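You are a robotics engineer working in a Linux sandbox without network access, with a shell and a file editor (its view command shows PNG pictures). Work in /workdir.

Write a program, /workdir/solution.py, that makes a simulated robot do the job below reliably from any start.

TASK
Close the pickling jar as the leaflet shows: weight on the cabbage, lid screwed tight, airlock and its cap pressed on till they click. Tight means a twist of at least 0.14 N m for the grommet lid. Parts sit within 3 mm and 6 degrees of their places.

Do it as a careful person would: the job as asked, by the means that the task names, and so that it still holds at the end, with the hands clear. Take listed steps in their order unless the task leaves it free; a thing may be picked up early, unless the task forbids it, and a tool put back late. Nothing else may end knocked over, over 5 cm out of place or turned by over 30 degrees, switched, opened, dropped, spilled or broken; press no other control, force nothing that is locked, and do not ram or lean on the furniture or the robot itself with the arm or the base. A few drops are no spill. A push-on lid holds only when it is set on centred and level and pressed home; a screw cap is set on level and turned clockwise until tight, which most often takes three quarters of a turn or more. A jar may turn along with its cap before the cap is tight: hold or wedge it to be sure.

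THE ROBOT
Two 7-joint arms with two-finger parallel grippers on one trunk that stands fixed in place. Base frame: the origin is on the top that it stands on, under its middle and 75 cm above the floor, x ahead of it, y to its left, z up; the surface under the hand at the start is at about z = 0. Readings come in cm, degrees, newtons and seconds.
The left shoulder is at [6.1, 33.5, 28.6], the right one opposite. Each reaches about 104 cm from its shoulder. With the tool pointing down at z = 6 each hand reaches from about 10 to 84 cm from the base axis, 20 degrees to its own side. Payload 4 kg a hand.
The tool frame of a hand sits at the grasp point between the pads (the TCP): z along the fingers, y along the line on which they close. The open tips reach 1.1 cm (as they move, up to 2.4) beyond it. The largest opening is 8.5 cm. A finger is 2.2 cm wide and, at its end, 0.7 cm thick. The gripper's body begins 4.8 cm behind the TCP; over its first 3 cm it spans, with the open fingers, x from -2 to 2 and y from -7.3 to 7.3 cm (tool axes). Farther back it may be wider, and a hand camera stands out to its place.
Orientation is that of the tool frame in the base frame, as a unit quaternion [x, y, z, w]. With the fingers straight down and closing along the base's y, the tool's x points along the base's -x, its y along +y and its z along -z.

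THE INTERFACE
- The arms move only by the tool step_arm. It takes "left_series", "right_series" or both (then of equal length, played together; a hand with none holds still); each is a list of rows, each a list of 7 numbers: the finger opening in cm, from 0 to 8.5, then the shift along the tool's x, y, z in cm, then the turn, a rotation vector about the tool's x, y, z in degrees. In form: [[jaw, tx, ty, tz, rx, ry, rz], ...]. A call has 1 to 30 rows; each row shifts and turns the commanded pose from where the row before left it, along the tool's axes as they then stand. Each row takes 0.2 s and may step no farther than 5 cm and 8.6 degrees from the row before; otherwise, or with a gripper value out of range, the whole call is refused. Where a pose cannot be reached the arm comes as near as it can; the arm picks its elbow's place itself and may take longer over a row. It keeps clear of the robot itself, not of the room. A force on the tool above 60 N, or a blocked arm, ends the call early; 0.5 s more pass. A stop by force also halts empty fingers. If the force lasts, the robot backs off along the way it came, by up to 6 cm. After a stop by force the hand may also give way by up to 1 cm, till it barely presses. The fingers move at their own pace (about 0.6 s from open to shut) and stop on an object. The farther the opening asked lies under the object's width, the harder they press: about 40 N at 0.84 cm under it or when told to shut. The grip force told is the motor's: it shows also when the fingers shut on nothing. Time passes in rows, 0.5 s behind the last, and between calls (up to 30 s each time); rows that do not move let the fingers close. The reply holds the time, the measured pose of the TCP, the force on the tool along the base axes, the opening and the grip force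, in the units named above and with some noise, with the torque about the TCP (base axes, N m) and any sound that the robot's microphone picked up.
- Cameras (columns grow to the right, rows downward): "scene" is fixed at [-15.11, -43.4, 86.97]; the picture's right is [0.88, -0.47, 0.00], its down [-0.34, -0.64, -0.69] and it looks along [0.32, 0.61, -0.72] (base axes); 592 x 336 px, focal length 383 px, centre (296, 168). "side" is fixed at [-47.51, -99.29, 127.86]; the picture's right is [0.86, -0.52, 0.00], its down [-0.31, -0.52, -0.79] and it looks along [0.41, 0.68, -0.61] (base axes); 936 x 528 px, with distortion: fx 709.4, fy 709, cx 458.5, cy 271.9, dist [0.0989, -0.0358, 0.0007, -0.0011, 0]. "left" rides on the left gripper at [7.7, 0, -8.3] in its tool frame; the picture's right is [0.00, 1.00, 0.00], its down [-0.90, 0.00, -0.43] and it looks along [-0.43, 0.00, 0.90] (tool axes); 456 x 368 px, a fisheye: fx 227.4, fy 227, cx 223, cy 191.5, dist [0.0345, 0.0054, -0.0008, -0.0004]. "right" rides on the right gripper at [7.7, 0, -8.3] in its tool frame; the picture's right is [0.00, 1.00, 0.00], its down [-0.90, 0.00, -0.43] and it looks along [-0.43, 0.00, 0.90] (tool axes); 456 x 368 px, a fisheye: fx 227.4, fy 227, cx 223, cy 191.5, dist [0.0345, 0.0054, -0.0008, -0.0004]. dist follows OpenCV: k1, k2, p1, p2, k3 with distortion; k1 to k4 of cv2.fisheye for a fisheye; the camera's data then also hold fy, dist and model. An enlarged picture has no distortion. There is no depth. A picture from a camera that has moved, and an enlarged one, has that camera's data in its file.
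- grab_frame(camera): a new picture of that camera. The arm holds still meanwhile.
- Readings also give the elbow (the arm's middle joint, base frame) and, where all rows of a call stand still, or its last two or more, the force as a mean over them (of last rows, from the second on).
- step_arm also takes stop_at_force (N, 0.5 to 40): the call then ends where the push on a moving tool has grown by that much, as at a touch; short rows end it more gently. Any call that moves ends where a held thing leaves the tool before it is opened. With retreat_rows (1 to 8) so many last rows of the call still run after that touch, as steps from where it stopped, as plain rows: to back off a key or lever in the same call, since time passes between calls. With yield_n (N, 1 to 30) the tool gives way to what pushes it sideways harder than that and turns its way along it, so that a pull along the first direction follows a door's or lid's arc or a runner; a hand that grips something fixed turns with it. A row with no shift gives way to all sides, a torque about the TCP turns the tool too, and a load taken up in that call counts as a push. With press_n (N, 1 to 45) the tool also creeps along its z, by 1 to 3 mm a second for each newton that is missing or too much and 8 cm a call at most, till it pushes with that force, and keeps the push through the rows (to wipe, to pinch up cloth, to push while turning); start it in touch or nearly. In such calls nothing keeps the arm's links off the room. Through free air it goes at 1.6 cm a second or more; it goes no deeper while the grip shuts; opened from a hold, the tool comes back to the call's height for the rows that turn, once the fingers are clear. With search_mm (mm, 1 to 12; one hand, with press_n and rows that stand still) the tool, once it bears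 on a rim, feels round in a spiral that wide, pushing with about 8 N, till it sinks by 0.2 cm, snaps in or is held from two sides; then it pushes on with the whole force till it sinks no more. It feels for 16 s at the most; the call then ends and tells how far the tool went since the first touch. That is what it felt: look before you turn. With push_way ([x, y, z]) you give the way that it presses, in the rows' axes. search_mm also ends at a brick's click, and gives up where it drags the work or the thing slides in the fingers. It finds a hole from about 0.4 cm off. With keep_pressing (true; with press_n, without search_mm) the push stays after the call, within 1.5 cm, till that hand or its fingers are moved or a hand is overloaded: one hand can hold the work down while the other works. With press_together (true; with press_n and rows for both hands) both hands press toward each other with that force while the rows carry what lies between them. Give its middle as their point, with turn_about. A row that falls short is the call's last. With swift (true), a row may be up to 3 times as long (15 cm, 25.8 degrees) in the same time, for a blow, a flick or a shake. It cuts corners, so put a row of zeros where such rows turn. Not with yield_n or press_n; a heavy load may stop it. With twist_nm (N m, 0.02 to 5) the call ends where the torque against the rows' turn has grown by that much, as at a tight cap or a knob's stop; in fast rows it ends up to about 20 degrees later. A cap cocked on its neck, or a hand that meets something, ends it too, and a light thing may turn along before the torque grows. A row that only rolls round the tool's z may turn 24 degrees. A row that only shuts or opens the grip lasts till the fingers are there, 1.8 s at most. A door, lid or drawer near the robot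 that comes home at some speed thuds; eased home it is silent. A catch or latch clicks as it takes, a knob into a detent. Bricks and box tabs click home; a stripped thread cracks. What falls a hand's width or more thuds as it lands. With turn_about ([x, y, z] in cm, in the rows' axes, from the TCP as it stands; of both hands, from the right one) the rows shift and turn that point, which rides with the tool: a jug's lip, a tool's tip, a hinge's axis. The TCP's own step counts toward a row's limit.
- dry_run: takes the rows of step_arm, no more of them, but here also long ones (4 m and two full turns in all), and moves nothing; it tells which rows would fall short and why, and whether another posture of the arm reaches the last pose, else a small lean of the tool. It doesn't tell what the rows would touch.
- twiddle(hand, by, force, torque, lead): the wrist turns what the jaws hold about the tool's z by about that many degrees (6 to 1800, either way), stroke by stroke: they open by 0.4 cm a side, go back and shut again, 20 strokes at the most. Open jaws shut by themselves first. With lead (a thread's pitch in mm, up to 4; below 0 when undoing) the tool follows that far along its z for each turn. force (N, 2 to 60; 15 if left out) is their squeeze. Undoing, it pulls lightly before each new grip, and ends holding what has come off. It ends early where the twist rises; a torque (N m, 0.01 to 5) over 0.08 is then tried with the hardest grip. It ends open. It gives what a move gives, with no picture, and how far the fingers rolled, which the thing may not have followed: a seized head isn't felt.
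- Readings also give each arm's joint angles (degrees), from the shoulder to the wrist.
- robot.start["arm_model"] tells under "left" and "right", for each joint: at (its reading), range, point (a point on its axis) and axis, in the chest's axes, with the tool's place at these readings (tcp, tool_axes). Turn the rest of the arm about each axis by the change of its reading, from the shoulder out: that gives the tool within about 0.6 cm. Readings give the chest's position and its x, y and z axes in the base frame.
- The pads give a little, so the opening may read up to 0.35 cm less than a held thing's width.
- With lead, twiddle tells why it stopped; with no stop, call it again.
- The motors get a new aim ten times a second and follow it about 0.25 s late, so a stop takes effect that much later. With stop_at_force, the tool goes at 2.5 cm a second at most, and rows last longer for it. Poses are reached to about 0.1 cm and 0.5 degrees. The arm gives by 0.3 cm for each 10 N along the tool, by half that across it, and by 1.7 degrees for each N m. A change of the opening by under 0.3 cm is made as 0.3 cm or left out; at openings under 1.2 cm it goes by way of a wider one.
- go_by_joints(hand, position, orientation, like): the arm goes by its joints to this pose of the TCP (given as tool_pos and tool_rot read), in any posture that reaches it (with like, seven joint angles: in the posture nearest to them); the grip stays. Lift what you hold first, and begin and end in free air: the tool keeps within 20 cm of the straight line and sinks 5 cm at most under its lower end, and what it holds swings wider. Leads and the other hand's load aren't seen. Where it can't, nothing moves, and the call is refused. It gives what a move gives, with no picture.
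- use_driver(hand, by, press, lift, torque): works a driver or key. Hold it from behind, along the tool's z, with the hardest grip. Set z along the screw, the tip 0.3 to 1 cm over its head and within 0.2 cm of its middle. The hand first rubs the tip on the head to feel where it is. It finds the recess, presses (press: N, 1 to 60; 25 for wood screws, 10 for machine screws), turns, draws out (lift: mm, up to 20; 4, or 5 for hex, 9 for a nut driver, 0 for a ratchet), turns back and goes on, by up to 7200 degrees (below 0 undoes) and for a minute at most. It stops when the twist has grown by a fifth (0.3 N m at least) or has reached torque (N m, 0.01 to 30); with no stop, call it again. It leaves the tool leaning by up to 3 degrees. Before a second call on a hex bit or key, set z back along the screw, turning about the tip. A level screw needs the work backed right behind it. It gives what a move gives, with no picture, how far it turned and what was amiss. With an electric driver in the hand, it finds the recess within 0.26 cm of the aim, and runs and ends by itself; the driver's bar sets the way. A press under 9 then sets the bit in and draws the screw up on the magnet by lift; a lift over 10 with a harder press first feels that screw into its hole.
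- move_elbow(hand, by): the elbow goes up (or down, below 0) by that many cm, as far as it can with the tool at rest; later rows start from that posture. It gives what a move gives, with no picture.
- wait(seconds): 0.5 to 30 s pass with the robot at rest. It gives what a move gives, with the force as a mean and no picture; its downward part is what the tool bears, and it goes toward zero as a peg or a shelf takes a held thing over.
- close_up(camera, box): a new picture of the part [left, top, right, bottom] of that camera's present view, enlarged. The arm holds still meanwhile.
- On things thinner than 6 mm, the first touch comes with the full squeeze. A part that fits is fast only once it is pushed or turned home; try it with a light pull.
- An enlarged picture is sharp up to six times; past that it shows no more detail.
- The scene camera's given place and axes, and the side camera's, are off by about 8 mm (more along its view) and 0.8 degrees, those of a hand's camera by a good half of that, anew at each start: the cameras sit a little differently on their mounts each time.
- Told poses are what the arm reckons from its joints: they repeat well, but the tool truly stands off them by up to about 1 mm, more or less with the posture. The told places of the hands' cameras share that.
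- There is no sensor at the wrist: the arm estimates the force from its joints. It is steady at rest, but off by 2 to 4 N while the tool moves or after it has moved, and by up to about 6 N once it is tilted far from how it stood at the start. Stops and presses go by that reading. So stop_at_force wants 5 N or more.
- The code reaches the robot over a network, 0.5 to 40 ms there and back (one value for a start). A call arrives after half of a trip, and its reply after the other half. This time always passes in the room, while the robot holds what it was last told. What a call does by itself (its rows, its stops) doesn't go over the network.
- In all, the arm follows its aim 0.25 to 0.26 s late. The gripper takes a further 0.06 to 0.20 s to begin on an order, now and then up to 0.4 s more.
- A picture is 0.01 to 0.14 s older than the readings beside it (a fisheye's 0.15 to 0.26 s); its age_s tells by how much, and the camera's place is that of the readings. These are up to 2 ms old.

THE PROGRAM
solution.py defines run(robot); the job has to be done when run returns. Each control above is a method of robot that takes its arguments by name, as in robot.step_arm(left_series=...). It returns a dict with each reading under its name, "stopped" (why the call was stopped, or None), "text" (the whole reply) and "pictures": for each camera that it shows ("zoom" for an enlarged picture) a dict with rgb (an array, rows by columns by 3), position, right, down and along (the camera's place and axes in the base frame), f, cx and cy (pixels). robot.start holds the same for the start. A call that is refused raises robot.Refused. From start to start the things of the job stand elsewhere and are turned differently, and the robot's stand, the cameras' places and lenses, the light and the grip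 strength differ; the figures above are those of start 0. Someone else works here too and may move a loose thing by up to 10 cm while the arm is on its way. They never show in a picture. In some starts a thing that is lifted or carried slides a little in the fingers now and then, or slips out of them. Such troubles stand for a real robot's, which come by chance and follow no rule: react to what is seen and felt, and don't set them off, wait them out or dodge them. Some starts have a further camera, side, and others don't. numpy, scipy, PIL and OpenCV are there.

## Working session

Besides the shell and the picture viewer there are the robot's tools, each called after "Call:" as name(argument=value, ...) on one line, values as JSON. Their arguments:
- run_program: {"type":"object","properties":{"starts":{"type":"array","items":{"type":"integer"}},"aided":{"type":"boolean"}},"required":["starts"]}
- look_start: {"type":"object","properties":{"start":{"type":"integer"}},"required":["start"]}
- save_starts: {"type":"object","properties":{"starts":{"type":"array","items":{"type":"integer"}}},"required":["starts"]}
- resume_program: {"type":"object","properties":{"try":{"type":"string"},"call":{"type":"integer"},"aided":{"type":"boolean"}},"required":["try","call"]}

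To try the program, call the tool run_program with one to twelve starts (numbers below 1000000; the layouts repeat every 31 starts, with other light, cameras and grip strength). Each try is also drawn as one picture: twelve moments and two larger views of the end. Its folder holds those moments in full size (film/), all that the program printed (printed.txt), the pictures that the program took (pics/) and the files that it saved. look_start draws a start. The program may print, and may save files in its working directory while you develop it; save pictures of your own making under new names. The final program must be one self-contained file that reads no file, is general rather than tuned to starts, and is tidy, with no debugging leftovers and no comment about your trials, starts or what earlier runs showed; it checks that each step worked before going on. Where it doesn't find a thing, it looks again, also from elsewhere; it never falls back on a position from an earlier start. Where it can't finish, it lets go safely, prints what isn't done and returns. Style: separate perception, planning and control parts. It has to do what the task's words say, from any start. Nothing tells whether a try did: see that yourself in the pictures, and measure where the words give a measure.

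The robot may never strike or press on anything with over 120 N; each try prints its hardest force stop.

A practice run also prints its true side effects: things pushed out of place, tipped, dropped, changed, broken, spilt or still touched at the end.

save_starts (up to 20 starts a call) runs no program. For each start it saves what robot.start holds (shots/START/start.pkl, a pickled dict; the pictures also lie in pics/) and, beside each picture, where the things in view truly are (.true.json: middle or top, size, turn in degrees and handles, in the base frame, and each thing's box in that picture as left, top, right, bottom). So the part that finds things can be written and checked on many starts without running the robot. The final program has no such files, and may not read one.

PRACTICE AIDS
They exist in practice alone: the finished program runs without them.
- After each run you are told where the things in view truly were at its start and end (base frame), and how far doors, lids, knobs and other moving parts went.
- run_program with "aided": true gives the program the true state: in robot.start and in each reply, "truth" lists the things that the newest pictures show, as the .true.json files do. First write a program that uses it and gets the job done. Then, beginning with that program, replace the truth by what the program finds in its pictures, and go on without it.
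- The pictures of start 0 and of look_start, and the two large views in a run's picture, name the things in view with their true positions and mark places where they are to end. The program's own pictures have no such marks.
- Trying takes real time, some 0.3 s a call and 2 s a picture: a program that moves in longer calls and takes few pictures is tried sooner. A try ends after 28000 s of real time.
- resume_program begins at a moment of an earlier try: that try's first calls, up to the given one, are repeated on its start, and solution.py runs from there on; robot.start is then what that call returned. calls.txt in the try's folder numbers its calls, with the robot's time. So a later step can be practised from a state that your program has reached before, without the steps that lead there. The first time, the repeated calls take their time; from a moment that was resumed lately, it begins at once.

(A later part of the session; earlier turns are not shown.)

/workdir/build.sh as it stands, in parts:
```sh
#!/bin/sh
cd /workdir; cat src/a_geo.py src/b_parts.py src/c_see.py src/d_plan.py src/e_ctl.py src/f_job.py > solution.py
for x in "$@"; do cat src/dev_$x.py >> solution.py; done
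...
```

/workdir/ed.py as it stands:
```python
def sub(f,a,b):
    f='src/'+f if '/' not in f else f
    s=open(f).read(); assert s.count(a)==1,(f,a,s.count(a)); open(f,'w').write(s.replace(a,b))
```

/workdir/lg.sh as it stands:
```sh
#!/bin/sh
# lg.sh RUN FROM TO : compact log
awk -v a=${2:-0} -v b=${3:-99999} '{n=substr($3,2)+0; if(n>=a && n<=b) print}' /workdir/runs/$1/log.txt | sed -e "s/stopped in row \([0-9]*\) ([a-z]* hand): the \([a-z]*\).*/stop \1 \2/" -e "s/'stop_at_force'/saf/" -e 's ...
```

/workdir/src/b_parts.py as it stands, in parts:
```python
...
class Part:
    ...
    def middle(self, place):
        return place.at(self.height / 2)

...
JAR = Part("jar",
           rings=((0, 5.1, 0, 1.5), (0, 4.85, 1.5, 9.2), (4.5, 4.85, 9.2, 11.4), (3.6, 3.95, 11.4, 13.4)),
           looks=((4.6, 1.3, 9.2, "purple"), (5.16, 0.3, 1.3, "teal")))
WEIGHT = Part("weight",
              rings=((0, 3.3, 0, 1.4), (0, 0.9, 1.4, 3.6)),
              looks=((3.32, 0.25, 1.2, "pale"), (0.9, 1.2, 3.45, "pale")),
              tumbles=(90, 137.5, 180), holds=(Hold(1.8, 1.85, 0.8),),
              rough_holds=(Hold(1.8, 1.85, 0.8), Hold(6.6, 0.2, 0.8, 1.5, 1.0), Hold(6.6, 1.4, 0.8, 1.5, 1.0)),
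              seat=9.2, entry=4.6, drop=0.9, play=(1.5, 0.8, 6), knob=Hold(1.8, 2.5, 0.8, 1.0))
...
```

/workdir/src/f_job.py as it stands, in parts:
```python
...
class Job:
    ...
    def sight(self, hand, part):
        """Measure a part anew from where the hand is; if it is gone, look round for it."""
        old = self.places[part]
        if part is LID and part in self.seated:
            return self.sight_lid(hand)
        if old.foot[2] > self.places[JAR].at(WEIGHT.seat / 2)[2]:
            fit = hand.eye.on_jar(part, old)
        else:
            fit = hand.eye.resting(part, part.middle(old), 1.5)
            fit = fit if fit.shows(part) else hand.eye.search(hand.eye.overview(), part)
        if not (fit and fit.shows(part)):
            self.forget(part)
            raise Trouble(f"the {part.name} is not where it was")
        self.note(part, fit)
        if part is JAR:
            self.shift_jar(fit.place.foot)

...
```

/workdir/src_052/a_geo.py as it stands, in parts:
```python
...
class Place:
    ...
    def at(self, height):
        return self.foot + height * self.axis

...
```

Call:
resume_program(try="060_start129", call=285, aided=true)

```text
start 129: the program ran to its end; ended at 933 s after 244 calls; force stops 0; side effects: none; picture: runs/062_start129/film.png
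truly, at the start (base frame, cm): pickling jar middle [26.7, -32.3, 7.8], turned -90.0 degrees; pickle weight middle [32.3, -45.8, 2.9], turned 69.0 degrees; float bell middle [18.8, -53.6, 3.7], turned 14.0 degrees; grommet lid middle [36.4, -19.5, 2.9], turned -116.0 degrees; airlock cup middle [21.5, -18.0, 2.8], turned -93.0 degrees; vent cap middle [26.7, -54.3, 2.1], turned 54.0 degrees; pickling leaflet middle [59.6, -32.6, 13.3], turned -88.0 degrees; pickling board middle [30.2, -31.3, 2.1], turned -90.0 degrees; nutcracker lever middle [45.8, 25.0, 19.6], turned to -95.0 degrees (shut -95.0, open 0.0); bean jug middle [52.0, -62.1, 4.3], turned -90.0 degrees; masa ball middle [55.1, -5.1, 3.3]; masa ball middle [64.1, -6.1, 3.3]; pastry dough middle [62.0, 9.0, 3.3]; pastry board middle [62.0, 5.0, 0.8], turned 180.0 degrees
truly, at the end (base frame, cm): pickling jar middle [26.9, -32.2, 7.8], turned -95.0 degrees; pickle weight middle [26.8, -32.2, 12.1], turned 12.0 degrees; float bell middle [27.0, -32.2, 20.7], turned 104.0 degrees; grommet lid middle [26.9, -32.2, 15.1], turned -20.0 degrees; airlock cup middle [26.9, -32.2, 18.7], turned 131.0 degrees; vent cap middle [26.9, -32.2, 23.3], turned -166.0 degrees; pickling board middle [30.3, -31.3, 2.1], turned -90.0 degrees; cherry stoner plunger middle [32.0, 44.0, 18.7], slid to -0.0 (shut 0.0, open 3.4); pickling leaflet middle [59.6, -32.6, 13.3], turned -88.0 degrees
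truly, parts that move: nutcracker lever turns from -95 (shut) to 0 (open) degrees: -95 at the start, -95 to -95 on the way, -95 at the end; cherry stoner plunger slides from 0 (shut) to 34 (open) mm: -0 at the start, -0 to -0 on the way, -0 at the end
Trouble: the airlock cup does not click
True
Trouble: the float bell is not quite where it was seen
True
Trouble: the vent cap is not quite where it was seen
True
```

```bash
cd /workdir && ./lg.sh 062_start129 0 9999 200 | grep -v "move err" | head -90
```

```text
 0.0 541 #0 STEP airlock cup
 542.4 555 #6 fit see lid q1.00 s0.80 [ 26.81 -32.07 13.32] t0.3 err [0.02 0.14 0.02] true tilt 0 offjar [0. 0.] r [2, -15, 2, 116, 1, 79, 44]
 542.4 557 #7 fit see airlock cup q1.00 s0.97 [ 26.9 -31.91 14.32] t0.3 err [ 0.01 0.2 -2.38] true tilt 180 offjar [0.1 0.1] r [2, -15, 2, 116, 1, 79, 44]
 542.4 557 #7 checked airlock cup [0.1 0.17 0. ]
 542.4 557 #7 PRESS_HOME
 542.4 557 #7 from_above 0s [('right', 0, 0, 0.5), ('right', 0, 0, 0.6), ('right', 0, 0, 0.7)]
 554.6 570 #14 fit see lid q1.00 s0.91 [ 26.79 -32.13 13.31] t0.1 err [-0.01 0.07 0.01] true tilt 0 offjar [0. 0.] r [13, -13, -3, 127, 0, 67, -76]
 561.9 578 #17 step 22 {saf: 6.0} [26.82, -32.04, 25.23] F [0.5, -1.1, 5.8] T 0.23 w 2.72 
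 572.6 592 #24 fit see lid q1.00 s0.81 [ 26.82 -32.07 13.32] t0.3 err [0.03 0.14 0.02] true tilt 0 offjar [0. 0.] r [2, -15, 2, 116, 1, 80, 44]
 572.6 593 #25 fit see airlock cup q1.00 s0.97 [ 26.91 -31.92 14.32] t0.3 err [ 0.02 0.2 -2.38] true tilt 180 offjar [0.1 0.1] r [2, -15, 2, 116, 1, 80, 44]
 572.6 593 #25 checked airlock cup [0.1 0.17 0. ]
 572.6 593 #25 PRESS_HOME
 572.6 593 #25 from_above 0s [('right', 0, 0, 0.5), ('right', 0, 0, 0.6), ('right', 0, 0, 0.7)]
 583.3 606 #31 fit see lid q1.00 s0.90 [ 26.79 -32.11 13.3 ] t0.1 err [-0.01 0.09 0. ] true tilt 0 offjar [0. 0.] r [13, -13, -2, 127, -1, 67, -75]
 590.8 616 #34 step 22 {saf: 6.0} [26.88, -32.02, 25.23] F [0.0, 0.0, 1.3] T 0.22 w 2.72 ['stop 22 force
 591.7 619 #35 step 2 {saf: 6.0} [26.82, -32.05, 25.22] F [-0.2, 1.8, 5.8] T 0.23 w 2.75 
 602.5 632 #42 fit see lid q1.00 s0.80 [ 26.82 -32.07 13.31] t0.3 err [0.02 0.14 0.01] true tilt 0 offjar [0. 0.] r [2, -16, 2, 116, 0, 79, 45]
 602.5 634 #43 fit see airlock cup q1.00 s0.96 [ 26.85 -31.94 14.31] t0.3 err [ 0.06 0.18 -2.39] true tilt 180 offjar [0. 0.1] r [2, -16, 2, 116, 0, 79, 45]
 602.5 634 #43 checked airlock cup [0.05 0.14 0. ]
 602.5 636 #43 pickups airlock cup set_downs 2s [('right', 3.5, 0, 0, 11.8), ('right', 3.5, 0, 0, 11.8), ('right', 3.5, 0, 0, 11.8)]
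 611.6 647 #50 fit see lid q1.00 s0.92 [ 26.84 -32.06 13.31] t0.1 err [0.04 0.15 0.01] true tilt 0 offjar [0. 0.] r [-9, -14, 2, 127, 1, 67, 71]
 616.6 652 #53 step 12 {saf: 6.0} [26.81, -32.05, 21.24] F [1.0, -1.6, 1.9] T 0.19 w 4.73 
 617.9 656 #54 grip right airlock cup 3.49 [ 26.79 -32.05 21.25]
 629.5 682 #60 step 22 {saf: 6.0} [33.14, -16.0, 7.76] F [-0.5, -0.1, 1.3] T 0.17 w 3.49 
 639.0 695 #68 fit see airlock cup q1.00 s0.89 [ 33.11 -15.94 9.9 ] t179.8 err [-0.08 0.16 0. ] true tilt 180 r [11, 10, -23, 121, 5, 50, 8]
 639.0 695 #68 TROUBLE the airlock cup does not click
 641.6 718 #69 pickups airlock cup deliveries 20s []
 641.6 725 #69 pickups airlock cup turn over 7s [('right', 3.5, 150, 0, 15.8), ('right', 3.5, 150, 0, 15.9), ('right', 3.5, 150, 0, 16.0)]
 673.3 755 #75 fit see airlock cup q1.00 s0.88 [ 33.19 -15.99 9.91] t179.9 err [-0.01 0.1 0.01] true tilt 180 r [8, 19, -1, 120, -33, 58, -47]
 673.3 757 #76 fit see airlock cup q0.82 s0.70 [ 33.19 -16.03 -1.39] t0.6 err [ 0.02 0.03 -2.49] true tilt 180 r [8, 19, -1, 120, -33, 58, -47]
 679.3 762 #79 step 13 {saf: 6.0} [33.56, -16.81, 6.68] F [-1.0, -0.1, 0.8] T 0.07 w 4.67 
 680.6 765 #80 grip right airlock cup 3.49 [ 33.56 -16.82 6.71]
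 693.2 787 #86 step 22 {saf: 6.0} [33.19, -19.76, 3.74] F [0.3, -0.2, 2.4] T 0.4 w 3.49 ['stop 22 force
 694.1 789 #87 step 2 {saf: 6.0} [33.19, -19.76, 3.74] F [0.0, -0.2, 7.6] T 0.39 w 3.49 
 699.8 798 #91 REFUSED go_by_joints it found no way there; nothing moved
 707.8 808 #97 fit see airlock cup q1.00 s0.88 [ 33.82 -16.46 2.87] t90.3 err [-0.11 0.14 -0.05] true tilt 90 r [22, 13, -1, 124, 0, 42, -158]
 707.8 811 #97 pickups airlock cup deliveries 3s [('right', 3.5, 90, 0, 7.3), ('right', 3.5, 99, 0, 9.6), ('right', 3.5, 99, 0, 9.9)]
 721.0 826 #104 fit see airlock cup q1.00 s0.89 [ 33.82 -16.43 2.84] t89.9 err [-0.11 0.17 -0.05] true tilt 90 r [20, 24, -1, 116, -5, 50, -108]
 726.5 832 #107 step 13 {saf: 6.0} [33.97, -21.9, 4.08] F [-1.3, -2.0, 2.2] T 0.07 w 5.47 
 728.3 835 #108 grip right airlock cup 3.37 [ 33.97 -21.91 4.08]
 731.7 842 #113 fit held airlock cup q0.99 s0.87 [ 31.21 -16.59 8.79] t89.3 err [-0.08 0.21 -0.05] true tilt 90 r [20, 23, 0, 126, -5, 41, -105]
 731.7 842 #113 viewpoint lid 0.0s None
 738.4 855 #115 swing with load True
 742.0 863 #120 fit held airlock cup q0.94 s0.78 [ 26.83 -32.02 18.83] t0.1 err [-0.07 -0.03 -0.17] true tilt 1 offjar [0.1 0.2] r [88, 53, 32, 124, 29, 82, -155]
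 742.0 864 #121 fit see lid q0.00 s0.00 [ 26.84 -32.06 13.32] t0.0 err [0.04 0.14 0.02] true tilt 0 offjar [0. 0.] r [88, 53, 32, 124, 29, 82, -155]
 748.7 878 #123 step 25 {saf: 6.0} [26.55, -30.97, 19.81] F [0.2, -0.9, 4.0] T 0.01 w 3.37 ['stop 23 force
 750.0 882 #124 step 5 {saf: 6.0} [26.58, -30.99, 19.82] F [-0.6, -1.6, 3.1] T 0.26 w 3.37 ['stop 4 force
 751.7 886 #125 step 6 {'press_n': 12} [26.54, -30.97, 19.81] F [2.0, -2.7, 11.0] T 0.21 w 3.37 
 753.4 891 #126 step 6 {'press_n': 18} [26.54, -30.97, 19.8] F [0.3, 0.6, 16.7] T 0.25 w 3.37 
 755.1 895 #127 step 6 {'press_n': 24} [26.52, -30.97, 19.79] F [1.6, -0.7, 22.3] T 0.25 w 3.37 
 755.1 895 #127 let go airlock cup off -0.07 [-0.06 -0.17] tilt 0.7
 758.0 903 #128 step 12 {'press_n': 3} [26.54, -30.99, 19.83] F [2.4, -2.3, 4.4] T -0.07 w 3.37 
 775.2 923 #136 fit see lid q1.00 s0.81 [ 26.82 -32.05 13.32] t0.3 err [-0.08 0.16 0.02] true tilt 0 offjar [0. 0.] r [1, -15, 1, 116, 0, 80, 45]
 775.2 924 #137 fit see airlock cup q1.00 s0.86 [ 26.78 -32.07 14.34] t0.1 err [-0.12 0.13 -0.06] true tilt 0 offjar [0. 0.] r [1, -15, 1, 116, 0, 80, 45]
 775.2 924 #137 checked airlock cup [-0.04 -0.02 0. ]
 775.2 924 #137 PRESS_HOME
 775.2 924 #137 from_above 0s [('right', 0, 0, 0.5), ('right', 0, 0, 0.6), ('right', 0, 0, 0.6)]
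 785.5 935 #144 fit see lid q1.00 s0.91 [ 26.78 -32.11 13.32] t0.1 err [-0.11 0.09 0.02] true tilt 0 offjar [0. 0.] r [10, -17, -1, 129, 0, 68, -41]
 792.5 944 #147 step 22 {saf: 6.0} [26.87, -32.09, 25.58] F [1.1, 0.3, 3.2] T 0.19 w 2.75 ['stop 22 force
 793.6 947 #148 step 3 {saf: 6.0} [26.84, -32.07, 25.58] F [-0.1, -1.4, 2.5] T 0.19 w 2.75 ['stop 3 force
 795.9 955 #149 step 6 {'press_n': 20} [26.93, -32.12, 25.56] F [-1.8, -2.3, 19.0] T 0.15 w 2.52 
 797.6 961 #150 step 6 {'press_n': 30} [26.91, -32.15, 25.44] F [-5.0, -2.7, 29.5] T 0.11 w 2.52 ['heard: snap']
 799.1 965 #151 step 12 {'press_n': 3} [26.84, -32.07, 25.47] F [-0.4, 0.2, 0.0] T 0.19 w 2.69 ['stop 4 held
 807.9 975 #158 fit see lid q1.00 s0.81 [ 26.82 -32.02 13.32] t0.3 err [-0.07 0.18 0.02] true tilt 0 offjar [0. 0.] r [2, -15, 1, 116, 1, 80, 45]
 807.9 977 #159 fit see airlock cup q1.00 s0.93 [ 26.81 -32.06 14.36] t0.2 err [-0.09 0.15 0.06] true tilt 0 offjar [0. 0.] r [2, -15, 1, 116, 1, 80, 45]
 807.9 977 #159 checked airlock cup [-0.01 -0.03 0. ]
 807.9 977 #159 STEP float bell
 807.9 980 #159 pickups float bell deliveries 4s [('right', 0.8, -5, 0, 3.0), ('right', 0.8, -5, 0, 3.0), ('right', 0.8, -5, 0, 3.1)]
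 819.8 993 #166 fit see float bell q1.00 s0.85 [ 18.89 -53.46 1.1 ] t0.0 err [0.09 0.14 0. ] true tilt 0 r [-54, 8, 4, 135, 2, 42, 17]
 819.8 993 #166 TROUBLE the float bell is not quite where it was seen
 822.5 1000 #167 pickups float bell deliveries 4s [('right', 0.8, -5, 0, 3.0), ('right', 0.8, -5, 0, 3.1), ('right', 0.8, -5, 0, 3.4)]
 832.5 1011 #172 fit see float bell q0.99 s0.87 [ 18.88 -53.46 1.1 ] t0.1 err [0.09 0.14 0. ] true tilt 0 r [-59, 8, 1, 134, -4, 42, -27]
 837.9 1016 #175 step 13 {saf: 6.0} [18.86, -53.54, 7.6] F [0.4, -1.3, 2.2] T 0.25 w 2.28 
 839.2 1018 #176 grip right float bell 0.77 [ 18.86 -53.54 7.6 ]
 842.7 1025 #180 fit held float bell q1.00 s0.88 [ 31.45 -41.08 3.17] t0.8 err [0.02 0.21 0.07] true tilt 1 r [-27, 19, -4, 134, -7, 29, -61]
 848.4 1035 #184 fit see lid q1.00 s0.94 [ 26.83 -32.09 13.31] t0.1 err [-0.07 0.11 0.01] true tilt 0 offjar [0. 0.] r [-9, -18, -9, 128, -2, 75, 1]
 851.9 1041 #188 fit held float bell q1.00 s0.82 [ 26.79 -32.12 25. ] t0.4 err [-0.1 0.1 0. ] true tilt 1 offjar [0. 0.] r [-9, -9, -10, 113, 0, 81, -1]
 851.9 1042 #189 fit see lid q1.00 s0.82 [ 26.85 -32.04 13.31] t0.1 err [-0.05 0.16 0.01] true tilt 0 offjar [0. 0.] r [-9, -9, -10, 113, 0, 81, -1]
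 856.3 1050 #191 step 14 {saf: 6.0} [26.88, -32.16, 25.97] F [2.1, -0.2, 2.7] T 0.27 w 0.77 
 856.3 1050 #191 let go float bell off 1.35 [-0.02 -0.09] tilt 0.2
 870.1 1066 #199 fit see lid q1.00 s0.98 [ 26.69 -32.03 13.31] t0.0 err [-0.21 0.17 0.01] true tilt 0 offjar [0. 0.] r [7, -5, -6, 103, 0, 82, -148]
 870.1 1067 #200 fit see float bell q1.00 s0.92 [ 26.82 -32.05 18.12] t0.1 err [-0.09 0.16 0.02] true tilt 0 offjar [0. 0.] r [7, -5, -6, 103, 0, 82, -148]
 870.1 1067 #200 checked float bell [ 0.12 -0.01 0. ]
 870.1 1067 #200 STEP vent cap
 870.1 1069 #200 pickups vent cap deliveries 2s [('right', 4.3, 0, 0, 2.7), ('right', 4.3, 0, 0, 2.7), ('right', 4.3, 0, 0, 2.7)]
 879.8 1081 #206 fit see vent cap q1.00 s0.96 [ 26.78 -54.16 1.1 ] t0.0 err [ 0.08 0.14 -0. ] true tilt 0 r [-26, 18, 22, 127, -12, 37, -144]
 879.8 1081 #206 TROUBLE the vent cap is not quite where it was seen
 882.2 1085 #207 pickups vent cap deliveries 1s [('right', 4.3, 0, 0, 2.5), ('right', 4.3, 0, 0, 2.5), ('right', 4.3, 0, 0, 2.5)]
 888.7 1092 #212 fit see vent cap q1.00 s0.97 [ 26.79 -54.16 1.1 ] t0.0 err [ 0.08 0.14 -0. ] true tilt 0 r [-25, 19, 24, 126, -13, 37, -142]
 893.5 1097 #215 step 12 {saf: 6.0} [26.83, -54.15, 3.9] F [-0.4, -1.1, 1.2] T 0.25 w 6.27 
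```

```bash
cd /workdir && cat sm.sh; ./sm.sh 060 2>&1 | cut -c1-260 | head -80
```

```text
#!/bin/sh
# sm.sh RUNPREFIX : troubles and notable lines of each run
for d in /workdir/runs/$1*; do echo "== $(basename $d) $(tail -1 $d/printed.txt | cut -c1-60)"; grep -h "TROUBLE\|DROPPED\|CRASH\|RECENTRE\|PRESS_HOME\|leant\|rakes\|turn over\|enter failed" $d/log.txt | grep -v "TROUBLE dropped" | sed -e 's/  */ /g' | cut -d' ' -f4- | cut -c1-${2:-110}; done
== 060_start105 The jar is closed.
#242 PRESS_HOME
== 060_start107 The jar is closed.
== 060_start108 The jar is closed.
== 060_start109 The jar is closed.
#310 RECENTRE [ 0.03 -0.19 0. ]
#379 PRESS_HOME
== 060_start111 The jar is closed.
#190 TROUBLE the fingers did not close on the airlock cup
#201 TROUBLE the airlock cup is not quite where it was seen
== 060_start112 The jar is closed.
#114 TROUBLE the fingers did not close on the lid
#124 TROUBLE the lid is not quite where it was seen
#242 PRESS_HOME
== 060_start124 The jar is closed.
#192 TROUBLE the fingers did not close on the airlock cup
#203 TROUBLE the airlock cup is not quite where it was seen
#305 RECENTRE [0.18 0.02 0. ]
== 060_start125 The jar is closed.
#218 TROUBLE the airlock cup is not quite where it was seen
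#282 PRESS_HOME
#351 TROUBLE the fingers did not close on the vent cap
#361 TROUBLE the vent cap is not quite where it was seen
== 060_start126 The jar is closed.
#242 PRESS_HOME
#300 RECENTRE [ 0.09 -0.2 0. ]
== 060_start127 The jar is closed.
#72 TROUBLE the fingers did not close on the weight
#82 TROUBLE the weight is not quite where it was seen
#240 PRESS_HOME
== 060_start128 The jar is closed.
== 060_start129 Not done: press the airlock cup on; put the float bell in; p
#217 TROUBLE the airlock cup is not quite where it was seen
#228 TROUBLE the fingers did not close on the airlock cup
#242 TROUBLE the airlock cup is not quite where it was seen
#285 PRESS_HOME
#296 TROUBLE the airlock cup does not click
#304 PRESS_HOME
#313 TROUBLE the airlock cup does not click
#321 PRESS_HOME
#331 TROUBLE the airlock cup does not click
#339 PRESS_HOME
#348 TROUBLE the airlock cup does not click
#356 PRESS_HOME
#366 TROUBLE the airlock cup does not click
#374 PRESS_HOME
#384 TROUBLE the airlock cup does not click
#392 PRESS_HOME
#401 TROUBLE the airlock cup does not click
#409 PRESS_HOME
#418 TROUBLE the airlock cup does not click
#426 PRESS_HOME
#435 TROUBLE the airlock cup does not click
```

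```bash
cd /workdir && python3 - <<'E'
import ed
ed.sub('f_job.py','if old.foot[2] > self.places[JAR].at(WEIGHT.seat / 2)[2]:','if part.middle(old)[2] > self.places[JAR].at(WEIGHT.seat)[2]:')
E
./build.sh log && rm -rf src_062 && cp -r src src_062
```

```text
(no output)
```

Call:
run_program(starts=[130,131,132,133,134,135,136,137,138,139,140,141], aided=true)

```text
start 130: the program ran to its end; ended at 642 s after 360 calls; force stops 0; side effects: none; picture: runs/063_start130/film.png
truly, at the start (base frame, cm): pickling jar middle [26.9, -32.7, 7.8], turned -90.0 degrees; pickle weight middle [39.9, -32.7, 2.9], turned 142.0 degrees; float bell middle [18.0, -35.0, 3.7], turned 1.0 degrees; grommet lid middle [29.8, -17.9, 2.9], turned 160.0 degrees; airlock cup middle [20.2, -19.8, 2.8], turned -180.0 degrees; vent cap middle [26.3, -48.3, 2.1], turned -80.0 degrees; bean jug middle [52.0, -62.1, 4.3], turned -90.0 degrees; nutcracker lever middle [45.8, 25.0, 19.6], turned to -95.0 degrees (shut -95.0, open 0.0); masa ball middle [55.1, -5.1, 3.3]; pickling leaflet middle [55.5, -32.0, 13.3], turned -90.0 degrees; masa ball middle [64.1, -6.1, 3.3]; pastry dough middle [62.0, 9.0, 3.3]; pastry board middle [62.0, 5.0, 0.8], turned 180.0 degrees; pickling board middle [30.4, -31.7, 2.1], turned -90.0 degrees
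truly, at the end (base frame, cm): pickling jar middle [26.9, -32.7, 7.8], turned -89.0 degrees; pickle weight middle [26.8, -32.8, 12.1], turned 174.0 degrees; float bell middle [26.9, -32.7, 20.7], turned 61.0 degrees; grommet lid middle [26.9, -32.7, 15.1], turned -69.0 degrees; airlock cup middle [26.9, -32.7, 18.7], turned 120.0 degrees; vent cap middle [26.9, -32.7, 23.3], turned 29.0 degrees; pickling board middle [30.4, -31.7, 2.1], turned -90.0 degrees; cherry stoner plunger middle [32.0, 44.0, 18.7], slid to -0.0 (shut 0.0, open 3.4); pickling leaflet middle [55.5, -32.0, 13.3], turned -90.0 degrees
truly, parts that move: nutcracker lever turns from -95 (shut) to 0 (open) degrees: -95 at the start, -95 to -95 on the way, -95 at the end; cherry stoner plunger slides from 0 (shut) to 34 (open) mm: -0 at the start, -0 to -0 on the way, -0 at the end
The jar is closed.

start 131: the program ran to its end; ended at 447 s after 299 calls; force stops 0; side effects: none; picture: runs/063_start131/film.png
truly, at the start (base frame, cm): pickling jar middle [22.0, 2.0, 7.8], turned -90.0 degrees; pickle weight middle [32.8, -16.9, 2.9], turned 147.0 degrees; float bell middle [18.5, 18.6, 3.7], turned -23.0 degrees; grommet lid middle [29.2, 16.3, 2.9], turned 83.0 degrees; airlock cup middle [15.5, 13.4, 2.8], turned -107.0 degrees; vent cap middle [20.9, -16.8, 2.1], turned 90.0 degrees; nutcracker lever middle [40.8, 60.0, 19.6], turned to -95.0 degrees (shut -95.0, open 0.0); pickling leaflet middle [54.1, 2.8, 13.3], turned -89.0 degrees; cherry stoner plunger middle [27.0, 79.0, 18.7], slid to -0.0 (shut 0.0, open 3.4); scrap cup middle [55.0, 59.5, 3.0], turned 180.0 degrees; pastry dough middle [57.1, 44.0, 3.3]; butter churn crank middle [72.0,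 63.1, 23.7], turned to -0.0 degrees (shut 0.0, open 360.0); nutcracker middle [28.5, 60.0, 3.4], turned -90.0 degrees; pickling board middle [25.5, 3.0, 2.1], turned -90.0 degrees; walnut middle [48.8, 68.9, 1.9], turned 1.0 degrees; walnut middle [45.8, 71.6, 2.0], turned -90.0 degrees
truly, at the end (base frame, cm): pickling jar middle [22.2, 2.3, 7.8], turned -94.0 degrees; pickle weight middle [22.2, 2.3, 12.1], turned 173.0 degrees; float bell middle [22.0, 2.2, 20.7], turned -14.0 degrees; grommet lid middle [22.2, 2.3, 15.1], turned -60.0 degrees; airlock cup middle [22.2, 2.3, 18.7], turned -70.0 degrees; vent cap middle [22.2, 2.3, 23.3], turned 151.0 degrees; cherry stoner plunger middle [27.0, 79.0, 18.7], slid to -0.0 (shut 0.0, open 3.4); pickling board middle [25.5, 3.0, 2.1], turned -90.0 degrees; nutcracker lever middle [40.8, 60.0, 19.6], turned to -95.0 degrees (shut -95.0, open 0.0); pickling leaflet middle [54.1, 2.8, 13.3], turned -89.0 degrees
truly, parts that move: nutcracker lever turns from -95 (shut) to 0 (open) degrees: -95 at the start, -95 to -95 on the way, -95 at the end; cherry stoner plunger slides from 0 (shut) to 34 (open) mm: -0 at the start, -0 to -0 on the way, -0 at the end; butter churn crank turns from 0 (shut) to 360 (open) degrees: -0 at the start, -0 to -0 on the way, -0 at the end
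The jar is closed.

start 132: the program ran to its end; ended at 571 s after 349 calls; force stops 0; side effects: none; picture: runs/063_start132/film.png
truly, at the start (base frame, cm): pickling jar middle [22.0, -3.0, 7.8], turned -90.0 degrees; pickle weight middle [27.9, -23.9, 2.9], turned -32.0 degrees; float bell middle [18.3, 10.9, 3.7], turned -101.0 degrees; grommet lid middle [33.4, 17.4, 2.9], turned 32.0 degrees; airlock cup middle [20.9, 22.0, 2.8], turned -157.0 degrees; vent cap middle [10.9, -23.5, 1.7], turned 68.0 degrees; nutcracker lever middle [40.8, 55.0, 19.6], turned to -95.0 degrees (shut -95.0, open 0.0); pickling leaflet middle [50.5, -2.0, 13.3], turned -90.0 degrees; masa ball middle [50.1, 24.9, 3.3]; pastry dough middle [57.1, 39.0, 3.3]; masa ball middle [59.1, 23.9, 3.3]; pastry board middle [57.0, 35.0, 0.8], turned 180.0 degrees; pickling board middle [25.5, -2.0, 2.1], turned -90.0 degrees; scrap cup middle [55.0, 54.5, 3.0], turned 180.0 degrees; butter churn crank middle [72.0, 58.1, 23.7], turned to -0.0 degrees (shut 0.0, open 360.0); rolling pin middle [74.0, 36.0, 2.8], turned -90.0 degrees
truly, at the end (base frame, cm): pickling jar middle [22.2, -2.9, 7.8], turned -92.0 degrees; pickle weight middle [22.3, -2.8, 12.1], turned 47.0 degrees; float bell middle [22.2, -3.0, 20.7], turned -147.0 degrees; grommet lid middle [22.2, -2.9, 15.1], turned -160.0 degrees; airlock cup middle [22.2, -2.9, 18.7], turned -40.0 degrees; vent cap middle [22.2, -2.9, 23.3], turned 115.0 degrees; pickling board middle [25.5, -2.0, 2.1], turned -90.0 degrees; pickling leaflet middle [50.5, -2.0, 13.3], turned -90.0 degrees
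truly, parts that move: nutcracker lever turns from -95 (shut) to 0 (open) degrees: -95 at the start, -95 to -95 on the way, -95 at the end; butter churn crank turns from 0 (shut) to 360 (open) degrees: -0 at the start, -0 to -0 on the way, -0 at the end; cherry stoner plunger slides from 0 (shut) to 34 (open) mm: -0 at the start, -0 to -0 on the way, -0 at the end
The jar is closed.

start 133: the program ran to its end; ended at 585 s after 322 calls; force stops 0; side effects: none; picture: runs/063_start133/film.png
truly, at the start (base frame, cm): pickling jar middle [22.0, -38.0, 7.8], turned -90.0 degrees; pickle weight middle [31.8, -56.1, 2.9], turned -95.0 degrees; float bell middle [13.7, -28.9, 3.7], turned -49.0 degrees; grommet lid middle [22.9, -15.9, 2.9], turned 46.0 degrees; airlock cup middle [13.5, -7.8, 1.7], turned 84.0 degrees; vent cap middle [11.2, -48.0, 1.8], turned 15.0 degrees; pickling leaflet middle [52.6, -38.1, 13.3], turned -90.0 degrees; masa ball middle [50.1, -10.1, 3.3]; pastry dough middle [57.0, 4.0, 3.3]; masa ball middle [59.1, -11.1, 3.3]; nutcracker lever middle [40.8, 20.0, 19.6], turned to -95.0 degrees (shut -95.0, open 0.0); pastry board middle [57.0, 0.0, 0.8], turned 180.0 degrees; butter churn crank middle [72.0, 23.1, 23.7], turned to -0.0 degrees (shut 0.0, open 360.0); bean jug middle [47.0, -67.1, 4.3], turned -90.0 degrees; rolling pin middle [74.0, 1.0, 2.8], turned -90.0 degrees; pickling board middle [25.5, -37.0, 2.1], turned -90.0 degrees
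truly, at the end (base frame, cm): pickling jar middle [21.9, -38.1, 7.8], turned -89.0 degrees; pickle weight middle [21.9, -38.0, 12.1], turned -86.0 degrees; float bell middle [21.9, -38.1, 20.7], turned -27.0 degrees; grommet lid middle [21.9, -38.1, 15.1], turned 158.0 degrees; airlock cup middle [21.9, -38.1, 18.7], turned -1.0 degrees; vent cap middle [21.9, -38.1, 23.3], turned 119.0 degrees; pickling board middle [25.5, -37.0, 2.1], turned -90.0 degrees; cherry stoner plunger middle [27.0, 39.0, 18.7], slid to -0.0 (shut 0.0, open 3.4); pickling leaflet middle [52.6, -38.1, 13.3], turned -90.0 degrees
truly, parts that move: nutcracker lever turns from -95 (shut) to 0 (open) degrees: -95 at the start, -95 to -95 on the way, -95 at the end; butter churn crank turns from 0 (shut) to 360 (open) degrees: -0 at the start, -0 to -0 on the way, -0 at the end; cherry stoner plunger slides from 0 (shut) to 34 (open) mm: -0 at the start, -0 to -0 on the way, -0 at the end
The jar is closed.

start 134: the program ran to its end; ended at 661 s after 379 calls; force stops 0; side effects: none; picture: runs/063_start134/film.png
truly, at the start (base frame, cm): pickling jar middle [26.9, -23.4, 7.8], turned -91.0 degrees; pickle weight middle [39.0, -30.1, 2.9], turned 143.0 degrees; float bell middle [18.5, -42.8, 3.7], turned -113.0 degrees; grommet lid middle [39.3, -16.2, 2.9], turned -84.0 degrees; airlock cup middle [25.9, 2.6, 2.8], turned 84.0 degrees; vent cap middle [24.6, -33.4, 2.1], turned 115.0 degrees; bean jug middle [52.0, -52.1, 4.3], turned -90.0 degrees; masa ball middle [55.1, 4.9, 3.3]; pickling leaflet middle [55.5, -22.0, 13.3], turned -90.0 degrees; masa ball middle [64.1, 3.9, 3.3]; nutcracker lever middle [45.8, 35.0, 19.6], turned to -95.0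 degrees (shut -95.0, open 0.0)
truly, at the end (base frame, cm): pickling jar middle [27.1, -23.5, 7.8], turned -93.0 degrees; pickle weight middle [27.2, -23.5, 12.1], turned -160.0 degrees; float bell middle [27.1, -23.5, 20.7], turned -133.0 degrees; grommet lid middle [27.1, -23.5, 15.1], turned 133.0 degrees; airlock cup middle [27.1, -23.5, 18.7], turned 120.0 degrees; vent cap middle [27.1, -23.5, 23.3], turned 138.0 degrees; cherry stoner plunger middle [32.0, 54.0, 18.7], slid to -0.0 (shut 0.0, open 3.4); pickling board middle [30.4, -22.5, 2.1], turned -91.0 degrees; pickling leaflet middle [55.5, -22.0, 13.3], turned -90.0 degrees
truly, parts that move: nutcracker lever turns from -95 (shut) to 0 (open) degrees: -95 at the start, -95 to -95 on the way, -95 at the end; cherry stoner plunger slides from 0 (shut) to 34 (open) mm: -0 at the start, -0 to -0 on the way, -0 at the end
Trouble: the airlock cup is not quite where it was seen
The jar is closed.

start 135: the program ran to its end; ended at 2736 s after 1089 calls; force stops 0; side effects: none; picture: runs/063_start135/film.png
truly, at the start (base frame, cm): pickling jar middle [27.0, -33.0, 7.8], turned -90.0 degrees; pickle weight middle [30.6, -49.4, 2.9], turned -53.0 degrees; float bell middle [13.9, -30.3, 1.0], turned -91.0 degrees; grommet lid middle [29.8, -20.6, 2.9], turned 123.0 degrees; airlock cup middle [15.4, -5.2, 1.7], turned -143.0 degrees; vent cap middle [16.0, -50.8, 1.8], turned 54.0 degrees; pickling leaflet middle [55.5, -32.0, 13.3], turned -90.0 degrees; bean jug middle [52.0, -62.1, 4.3], turned -90.0 degrees; nutcracker lever middle [45.8, 25.0, 19.6], turned to -95.0 degrees (shut -95.0, open 0.0); pickling board middle [30.5, -32.0, 2.1], turned -90.0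 degrees; masa ball middle [55.1, -5.1, 3.3]; masa ball middle [64.1, -6.1, 3.3]; pastry dough middle [62.0, 9.0, 3.3]; pastry board middle [62.0, 5.0, 0.8], turned 180.0 degrees
truly, at the end (base frame, cm): pickling jar middle [27.1, -33.0, 7.8], turned -94.0 degrees; pickle weight middle [27.2, -33.1, 12.1], turned 13.0 degrees; float bell middle [40.4, 22.8, 3.2], turned -113.0 degrees; grommet lid middle [27.1, -33.0, 15.1], turned -30.0 degrees; airlock cup middle [27.1, -33.0, 18.7], turned 104.0 degrees; vent cap middle [15.9, -50.8, 1.7], turned 54.0 degrees; cherry stoner plunger middle [32.0, 44.0, 18.7], slid to -0.0 (shut 0.0, open 3.4); pickling board middle [30.5, -32.0, 2.1], turned -90.0 degrees
truly, parts that move: nutcracker lever turns from -95 (shut) to 0 (open) degrees: -95 at the start, -95 to -95 on the way, -95 at the end; cherry stoner plunger slides from 0 (shut) to 34 (open) mm: -0 at the start, -0 to -0 on the way, -0 at the end
Trouble: the float bell is no longer in the fingers
Trouble: not to be seen: float bell
Trouble: not to be seen: float bell
Trouble: not to be seen: float bell
Trouble: not to be seen: float bell
Trouble: not to be seen: float bell
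Trouble: not to be seen: float bell
Trouble: not to be seen: float bell
Trouble: not to be seen: float bell
Trouble: not to be seen: float bell
Trouble: not to be seen: float bell
Trouble: not to be seen: float bell
Not done: put the float bell in; press the vent cap on

start 136: the program ran to its end; ended at 602 s after 364 calls; force stops 0; side effects: none; picture: runs/063_start136/film.png
truly, at the start (base frame, cm): pickling jar middle [22.0, -3.0, 7.8], turned -90.0 degrees; pickle weight middle [34.4, -21.7, 2.9], turned 88.0 degrees; float bell middle [12.6, -8.0, 3.7], turned 142.0 degrees; grommet lid middle [25.4, 14.9, 2.9], turned -144.0 degrees; airlock cup middle [12.3, 22.9, 2.8], turned 32.0 degrees; vent cap middle [23.0, -26.5, 2.1], turned -70.0 degrees; nutcracker lever middle [40.8, 55.0, 19.6], turned to -95.0 degrees (shut -95.0, open 0.0); pickling leaflet middle [53.2, -2.5, 13.3], turned -87.0 degrees; masa ball middle [50.1, 24.9, 3.3]; masa ball middle [59.1, 23.9, 3.3]; pickling board middle [25.5, -2.0, 2.1], turned -90.0 degrees; pastry dough middle [57.0, 39.0, 3.3]; pastry board middle [57.0, 35.0, 0.8], turned 180.0 degrees; bean jug middle [47.0, -32.1, 4.3], turned -90.0 degrees
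truly, at the end (base frame, cm): pickling jar middle [22.0, -2.8, 7.8], turned -94.0 degrees; pickle weight middle [22.0, -2.8, 12.1], turned 151.0 degrees; float bell middle [22.1, -2.8, 20.7], turned 124.0 degrees; grommet lid middle [22.0, -2.8, 15.1], turned 86.0 degrees; airlock cup middle [22.0, -2.8, 18.7], turned -60.0 degrees; vent cap middle [22.0, -2.8, 23.3], turned -130.0 degrees; cherry stoner plunger middle [27.0, 74.0, 18.7], slid to -0.0 (shut 0.0, open 3.4); pickling board middle [25.5, -2.0, 2.1], turned -90.0 degrees; nutcracker lever middle [40.8, 55.0, 19.6], turned to -95.0 degrees (shut -95.0, open 0.0); pickling leaflet middle [53.2, -2.5, 13.3], turned -87.0 degrees
truly, parts that move: nutcracker lever turns from -95 (shut) to 0 (open) degrees: -95 at the start, -95 to -95 on the way, -95 at the end; cherry stoner plunger slides from 0 (shut) to 34 (open) mm: -0 at the start, -0 to -0 on the way, -0 at the end
Trouble: the arm cannot bring the airlock cup to the jar
The jar is closed.

start 137: the program ran to its end; ended at 826 s after 454 calls; force stops 0; side effects: none; picture: runs/063_start137/film.png
truly, at the start (base frame, cm): pickling jar middle [22.0, -3.0, 7.8], turned -90.0 degrees; pickle weight middle [31.2, -19.7, 2.9], turned -164.0 degrees; float bell middle [8.7, -4.2, 1.0], turned 90.0 degrees; grommet lid middle [28.7, 14.4, 2.9], turned 89.0 degrees; airlock cup middle [19.9, 20.8, 2.8], turned -21.0 degrees; vent cap middle [12.5, 5.2, 2.1], turned 12.0 degrees; nutcracker lever middle [40.8, 55.0, 19.6], turned to -95.0 degrees (shut -95.0, open 0.0); masa ball middle [50.1, 24.9, 3.3]; pastry dough middle [57.0, 39.0, 3.3]; masa ball middle [59.1, 23.9, 3.3]; pastry board middle [57.0, 35.0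, 0.8], turned 180.0 degrees; pickling leaflet middle [50.5, -2.0, 13.3], turned -90.0 degrees; scrap cup middle [55.0, 54.5, 3.0], turned 180.0 degrees; butter churn crank middle [72.0, 58.1, 23.7], turned to -0.0 degrees (shut 0.0, open 360.0); pickling board middle [25.5, -2.0, 2.1], turned -90.0 degrees; bean jug middle [47.0, -32.1, 4.3], turned -90.0 degrees
truly, at the end (base frame, cm): pickling jar middle [22.1, -2.9, 7.8], turned -92.0 degrees; pickle weight middle [22.1, -2.9, 12.1], turned -126.0 degrees; float bell middle [22.2, -3.0, 20.7], turned -75.0 degrees; grommet lid middle [22.1, -2.9, 15.1], turned -124.0 degrees; airlock cup middle [22.1, -2.9, 18.7], turned -41.0 degrees; vent cap middle [22.1, -2.9, 23.3], turned -29.0 degrees; cherry stoner plunger middle [27.0, 74.0, 18.7], slid to -0.0 (shut 0.0, open 3.4); pickling board middle [25.5, -2.0, 2.1], turned -90.0 degrees; nutcracker lever middle [40.8, 55.0, 19.6], turned to -95.0 degrees (shut -95.0, open 0.0); pickling leaflet middle [50.5, -2.0, 13.3], turned -90.0 degrees
truly, parts that move: nutcracker lever turns from -95 (shut) to 0 (open) degrees: -95 at the start, -95 to -95 on the way, -95 at the end; butter churn crank turns from 0 (shut) to 360 (open) degrees: -0 at the start, -0 to -0 on the way, -0 at the end; cherry stoner plunger slides from 0 (shut) to 34 (open) mm: -0 at the start, -0 to -0 on the way, -0 at the end
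Trouble: the fingers did not close on the float bell
Trouble: the float bell is not quite where it was seen
The jar is closed.

start 138: the program ran to its end; ended at 620 s after 374 calls; force stops 0; side effects: none; picture: runs/063_start138/film.png
truly, at the start (base frame, cm): pickling jar middle [22.0, 2.0, 7.8], turned -90.0 degrees; pickle weight middle [32.0, -18.2, 2.9], turned -88.0 degrees; float bell middle [9.3, 10.3, 1.0], turned 84.0 degrees; grommet lid middle [34.8, 12.5, 2.9], turned 94.0 degrees; airlock cup middle [12.7, 2.8, 2.8], turned 80.0 degrees; vent cap middle [12.4, -7.5, 2.1], turned 166.0 degrees; nutcracker lever middle [40.8, 60.0, 19.6], turned to -95.0 degrees (shut -95.0, open 0.0); pickling leaflet middle [50.5, 3.0, 13.3], turned -90.0 degrees; masa ball middle [50.1, 29.9, 3.3]; pastry dough middle [57.1, 44.0, 3.3]; pastry board middle [57.0, 40.0, 0.8], turned 180.0 degrees; masa ball middle [59.1, 28.9, 3.3]; bean jug middle [47.0, -27.1, 4.3], turned -90.0 degrees; scrap cup middle [55.0, 59.5, 3.0], turned 180.0 degrees; butter churn crank middle [72.0, 63.1, 23.7], turned to -0.0 degrees (shut 0.0, open 360.0); nutcracker middle [28.5, 60.0, 3.4], turned -90.0 degrees
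truly, at the end (base frame, cm): pickling jar middle [22.1, 2.2, 7.8], turned -94.0 degrees; pickle weight middle [22.2, 2.2, 12.1], turned -92.0 degrees; float bell middle [22.2, 2.2, 20.7], turned 95.0 degrees; grommet lid middle [22.1, 2.2, 15.1], turned -40.0 degrees; airlock cup middle [22.1, 2.2, 18.7], turned -5.0 degrees; vent cap middle [22.1, 2.2, 23.3], turned 167.0 degrees; cherry stoner plunger middle [27.0, 79.0, 18.7], slid to -0.0 (shut 0.0, open 3.4); pickling board middle [25.5, 3.0, 2.1], turned -90.0 degrees; nutcracker lever middle [40.8, 60.0, 19.6], turned to -95.0 degrees (shut -95.0, open 0.0); pickling leaflet middle [50.5, 3.0, 13.3], turned -90.0 degrees
truly, parts that move: nutcracker lever turns from -95 (shut) to 0 (open) degrees: -95 at the start, -95 to -95 on the way, -95 at the end; butter churn crank turns from 0 (shut) to 360 (open) degrees: -0 at the start, -0 to -0 on the way, -0 at the end; cherry stoner plunger slides from 0 (shut) to 34 (open) mm: -0 at the start, -0 to -0 on the way, -0 at the end
The jar is closed.

start 139: the program ran to its end; ended at 732 s after 393 calls; force stops 0; side effects: none; picture: runs/063_start139/film.png
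truly, at the start (base frame, cm): pickling jar middle [27.0, 7.0, 7.8], turned -90.0 degrees; pickle weight middle [40.3, 7.1, 2.9], turned 90.0 degrees; float bell middle [13.6, 24.5, 1.0], turned -90.0 degrees; grommet lid middle [38.5, 20.5, 2.9], turned -174.0 degrees; airlock cup middle [19.4, 18.2, 2.8], turned 24.0 degrees; vent cap middle [20.5, -9.5, 2.1], turned -90.0 degrees; nutcracker lever middle [45.8, 65.0, 19.6], turned to -95.0 degrees (shut -95.0, open 0.0); pickling leaflet middle [58.1, 7.2, 13.3], turned -93.0 degrees; pickling board middle [30.5, 8.0, 2.1], turned -90.0 degrees; cherry stoner plunger middle [32.0, 84.0, 18.7], slid to -0.0 (shut 0.0, open 3.4); nutcracker middle [33.5, 65.0, 3.4], turned -90.0 degrees; bean jug middle [52.0, -22.1, 4.3], turned -90.0 degrees; masa ball middle [55.1, 34.9, 3.3]
truly, at the end (base frame, cm): pickling jar middle [27.0, 7.1, 7.8], turned -95.0 degrees; pickle weight middle [26.9, 7.0, 12.1], turned 117.0 degrees; float bell middle [27.1, 7.0, 20.7], turned 75.0 degrees; grommet lid middle [27.0, 7.1, 15.1], turned 0.0 degrees; airlock cup middle [27.0, 7.1, 18.7], turned -60.0 degrees; vent cap middle [27.0, 7.1, 23.3], turned -30.0 degrees; pickling board middle [30.5, 8.0, 2.1], turned -90.0 degrees; cherry stoner plunger middle [32.0, 84.0, 18.7], slid to -0.0 (shut 0.0, open 3.4); nutcracker lever middle [45.8, 65.0, 19.6], turned to -95.0 degrees (shut -95.0, open 0.0); pickling leaflet middle [58.1, 7.2, 13.3], turned -93.0 degrees
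truly, parts that move: nutcracker lever turns from -95 (shut) to 0 (open) degrees: -95 at the start, -95 to -95 on the way, -95 at the end; cherry stoner plunger slides from 0 (shut) to 34 (open) mm: -0 at the start, -0 to -0 on the way, -0 at the end
Trouble: the lid is no longer in the fingers
Trouble: the float bell is no longer in the fingers
The jar is closed.

start 140: the program ran to its end; ended at 710 s after 404 calls; force stops 0; side effects: none; picture: runs/063_start140/film.png
truly, at the start (base frame, cm): pickling jar middle [22.1, -11.6, 7.8], turned -90.0 degrees; pickle weight middle [32.1, -25.3, 2.9], turned 144.0 degrees; float bell middle [8.6, -23.3, 1.0], turned -90.0 degrees; grommet lid middle [24.9, 6.3, 2.9], turned -168.0 degrees; airlock cup middle [27.5, 25.8, 1.8], turned -81.0 degrees; vent cap middle [18.6, -30.9, 2.1], turned -21.0 degrees; bean jug middle [47.0, -42.1, 4.3], turned -90.0 degrees; pickling leaflet middle [53.5, -12.6, 13.3], turned -90.0 degrees; masa ball middle [50.1, 14.9, 3.3]; masa ball middle [59.1, 13.9, 3.3]; pastry board middle [57.0, 25.0, 0.8], turned 180.0 degrees; pastry dough middle [57.0, 29.0, 3.3]; pickling board middle [25.6, -10.6, 2.1], turned -90.0 degrees; nutcracker lever middle [40.8, 45.0, 19.6], turned to -95.0 degrees (shut -95.0, open 0.0)
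truly, at the end (base frame, cm): pickling jar middle [22.1, -11.3, 7.8], turned -96.0 degrees; pickle weight middle [22.0, -11.4, 12.1], turned -106.0 degrees; float bell middle [22.1, -11.3, 20.7], turned -105.0 degrees; grommet lid middle [22.1, -11.3, 15.1], turned -33.0 degrees; airlock cup middle [22.1, -11.3, 18.7], turned 60.0 degrees; vent cap middle [22.1, -11.3, 23.3], turned -71.0 degrees; cherry stoner plunger middle [27.0, 64.0, 18.7], slid to -0.0 (shut 0.0, open 3.4); pickling board middle [25.6, -10.6, 2.1], turned -90.0 degrees; nutcracker lever middle [40.8, 45.0, 19.6], turned to -95.0 degrees (shut -95.0, open 0.0); pickling leaflet middle [53.5, -12.6, 13.3], turned -90.0 degrees
truly, parts that move: nutcracker lever turns from -95 (shut) to 0 (open) degrees: -95 at the start, -95 to -95 on the way, -95 at the end; cherry stoner plunger slides from 0 (shut) to 34 (open) mm: -0 at the start, -0 to -0 on the way, -0 at the end; butter churn crank turns from 0 (shut) to 360 (open) degrees: -0 at the start, -0 to -0 on the way, -0 at the end
Trouble: the fingers did not close on the weight
Trouble: the weight is not quite where it was seen
The jar is closed.

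start 141: the program ran to its end; ended at 768 s after 427 calls; force stops 0; side effects: none; picture: runs/063_start141/film.png
truly, at the start (base frame, cm): pickling jar middle [22.0, -38.0, 7.8], turned -90.0 degrees; pickle weight middle [32.9, -55.3, 2.9], turned 179.0 degrees; float bell middle [16.2, -25.7, 3.7], turned -18.0 degrees; grommet lid middle [27.0, -21.0, 2.9], turned -18.0 degrees; airlock cup middle [19.1, -11.1, 2.8], turned 88.0 degrees; vent cap middle [11.0, -56.5, 1.8], turned 108.0 degrees; nutcracker lever middle [40.8, 20.0, 19.6], turned to -95.0 degrees (shut -95.0, open 0.0); masa ball middle [50.1, -10.1, 3.3]; pastry dough middle [57.0, 4.0, 3.3]; masa ball middle [59.1, -11.1, 3.3]; pastry board middle [57.0, 0.0, 0.8], turned 180.0 degrees; butter churn crank middle [72.0, 23.1, 23.7], turned to -0.0 degrees (shut 0.0, open 360.0); bean jug middle [47.0, -67.1, 4.3], turned -90.0 degrees; scrap cup middle [55.0, 19.5, 3.0], turned 180.0 degrees; pickling board middle [25.5, -37.0, 2.1], turned -90.0 degrees; rolling pin middle [74.0, 1.0, 2.8], turned -90.0 degrees
truly, at the end (base frame, cm): pickling jar middle [22.2, -38.2, 7.8], turned -94.0 degrees; pickle weight middle [22.3, -38.3, 12.1], turned 59.0 degrees; float bell middle [22.3, -38.2, 20.7], turned 14.0 degrees; grommet lid middle [22.2, -38.2, 15.1], turned 118.0 degrees; airlock cup middle [22.2, -38.2, 18.7], turned 100.0 degrees; vent cap middle [22.2, -38.2, 23.3], turned -171.0 degrees; pickling board middle [25.5, -37.0, 2.1], turned -90.0 degrees; cherry stoner plunger middle [27.0, 39.0, 18.7], slid to -0.0 (shut 0.0, open 3.4); pickling leaflet middle [53.3, -37.7, 13.3], turned -87.0 degrees
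truly, parts that move: nutcracker lever turns from -95 (shut) to 0 (open) degrees: -95 at the start, -95 to -95 on the way, -95 at the end; butter churn crank turns from 0 (shut) to 360 (open) degrees: -0 at the start, -0 to -0 on the way, -0 at the end; cherry stoner plunger slides from 0 (shut) to 34 (open) mm: -0 at the start, -0 to -0 on the way, -0 at the end
Trouble: the fingers did not close on the lid
Trouble: the lid is not quite where it was seen
The jar is closed.
```

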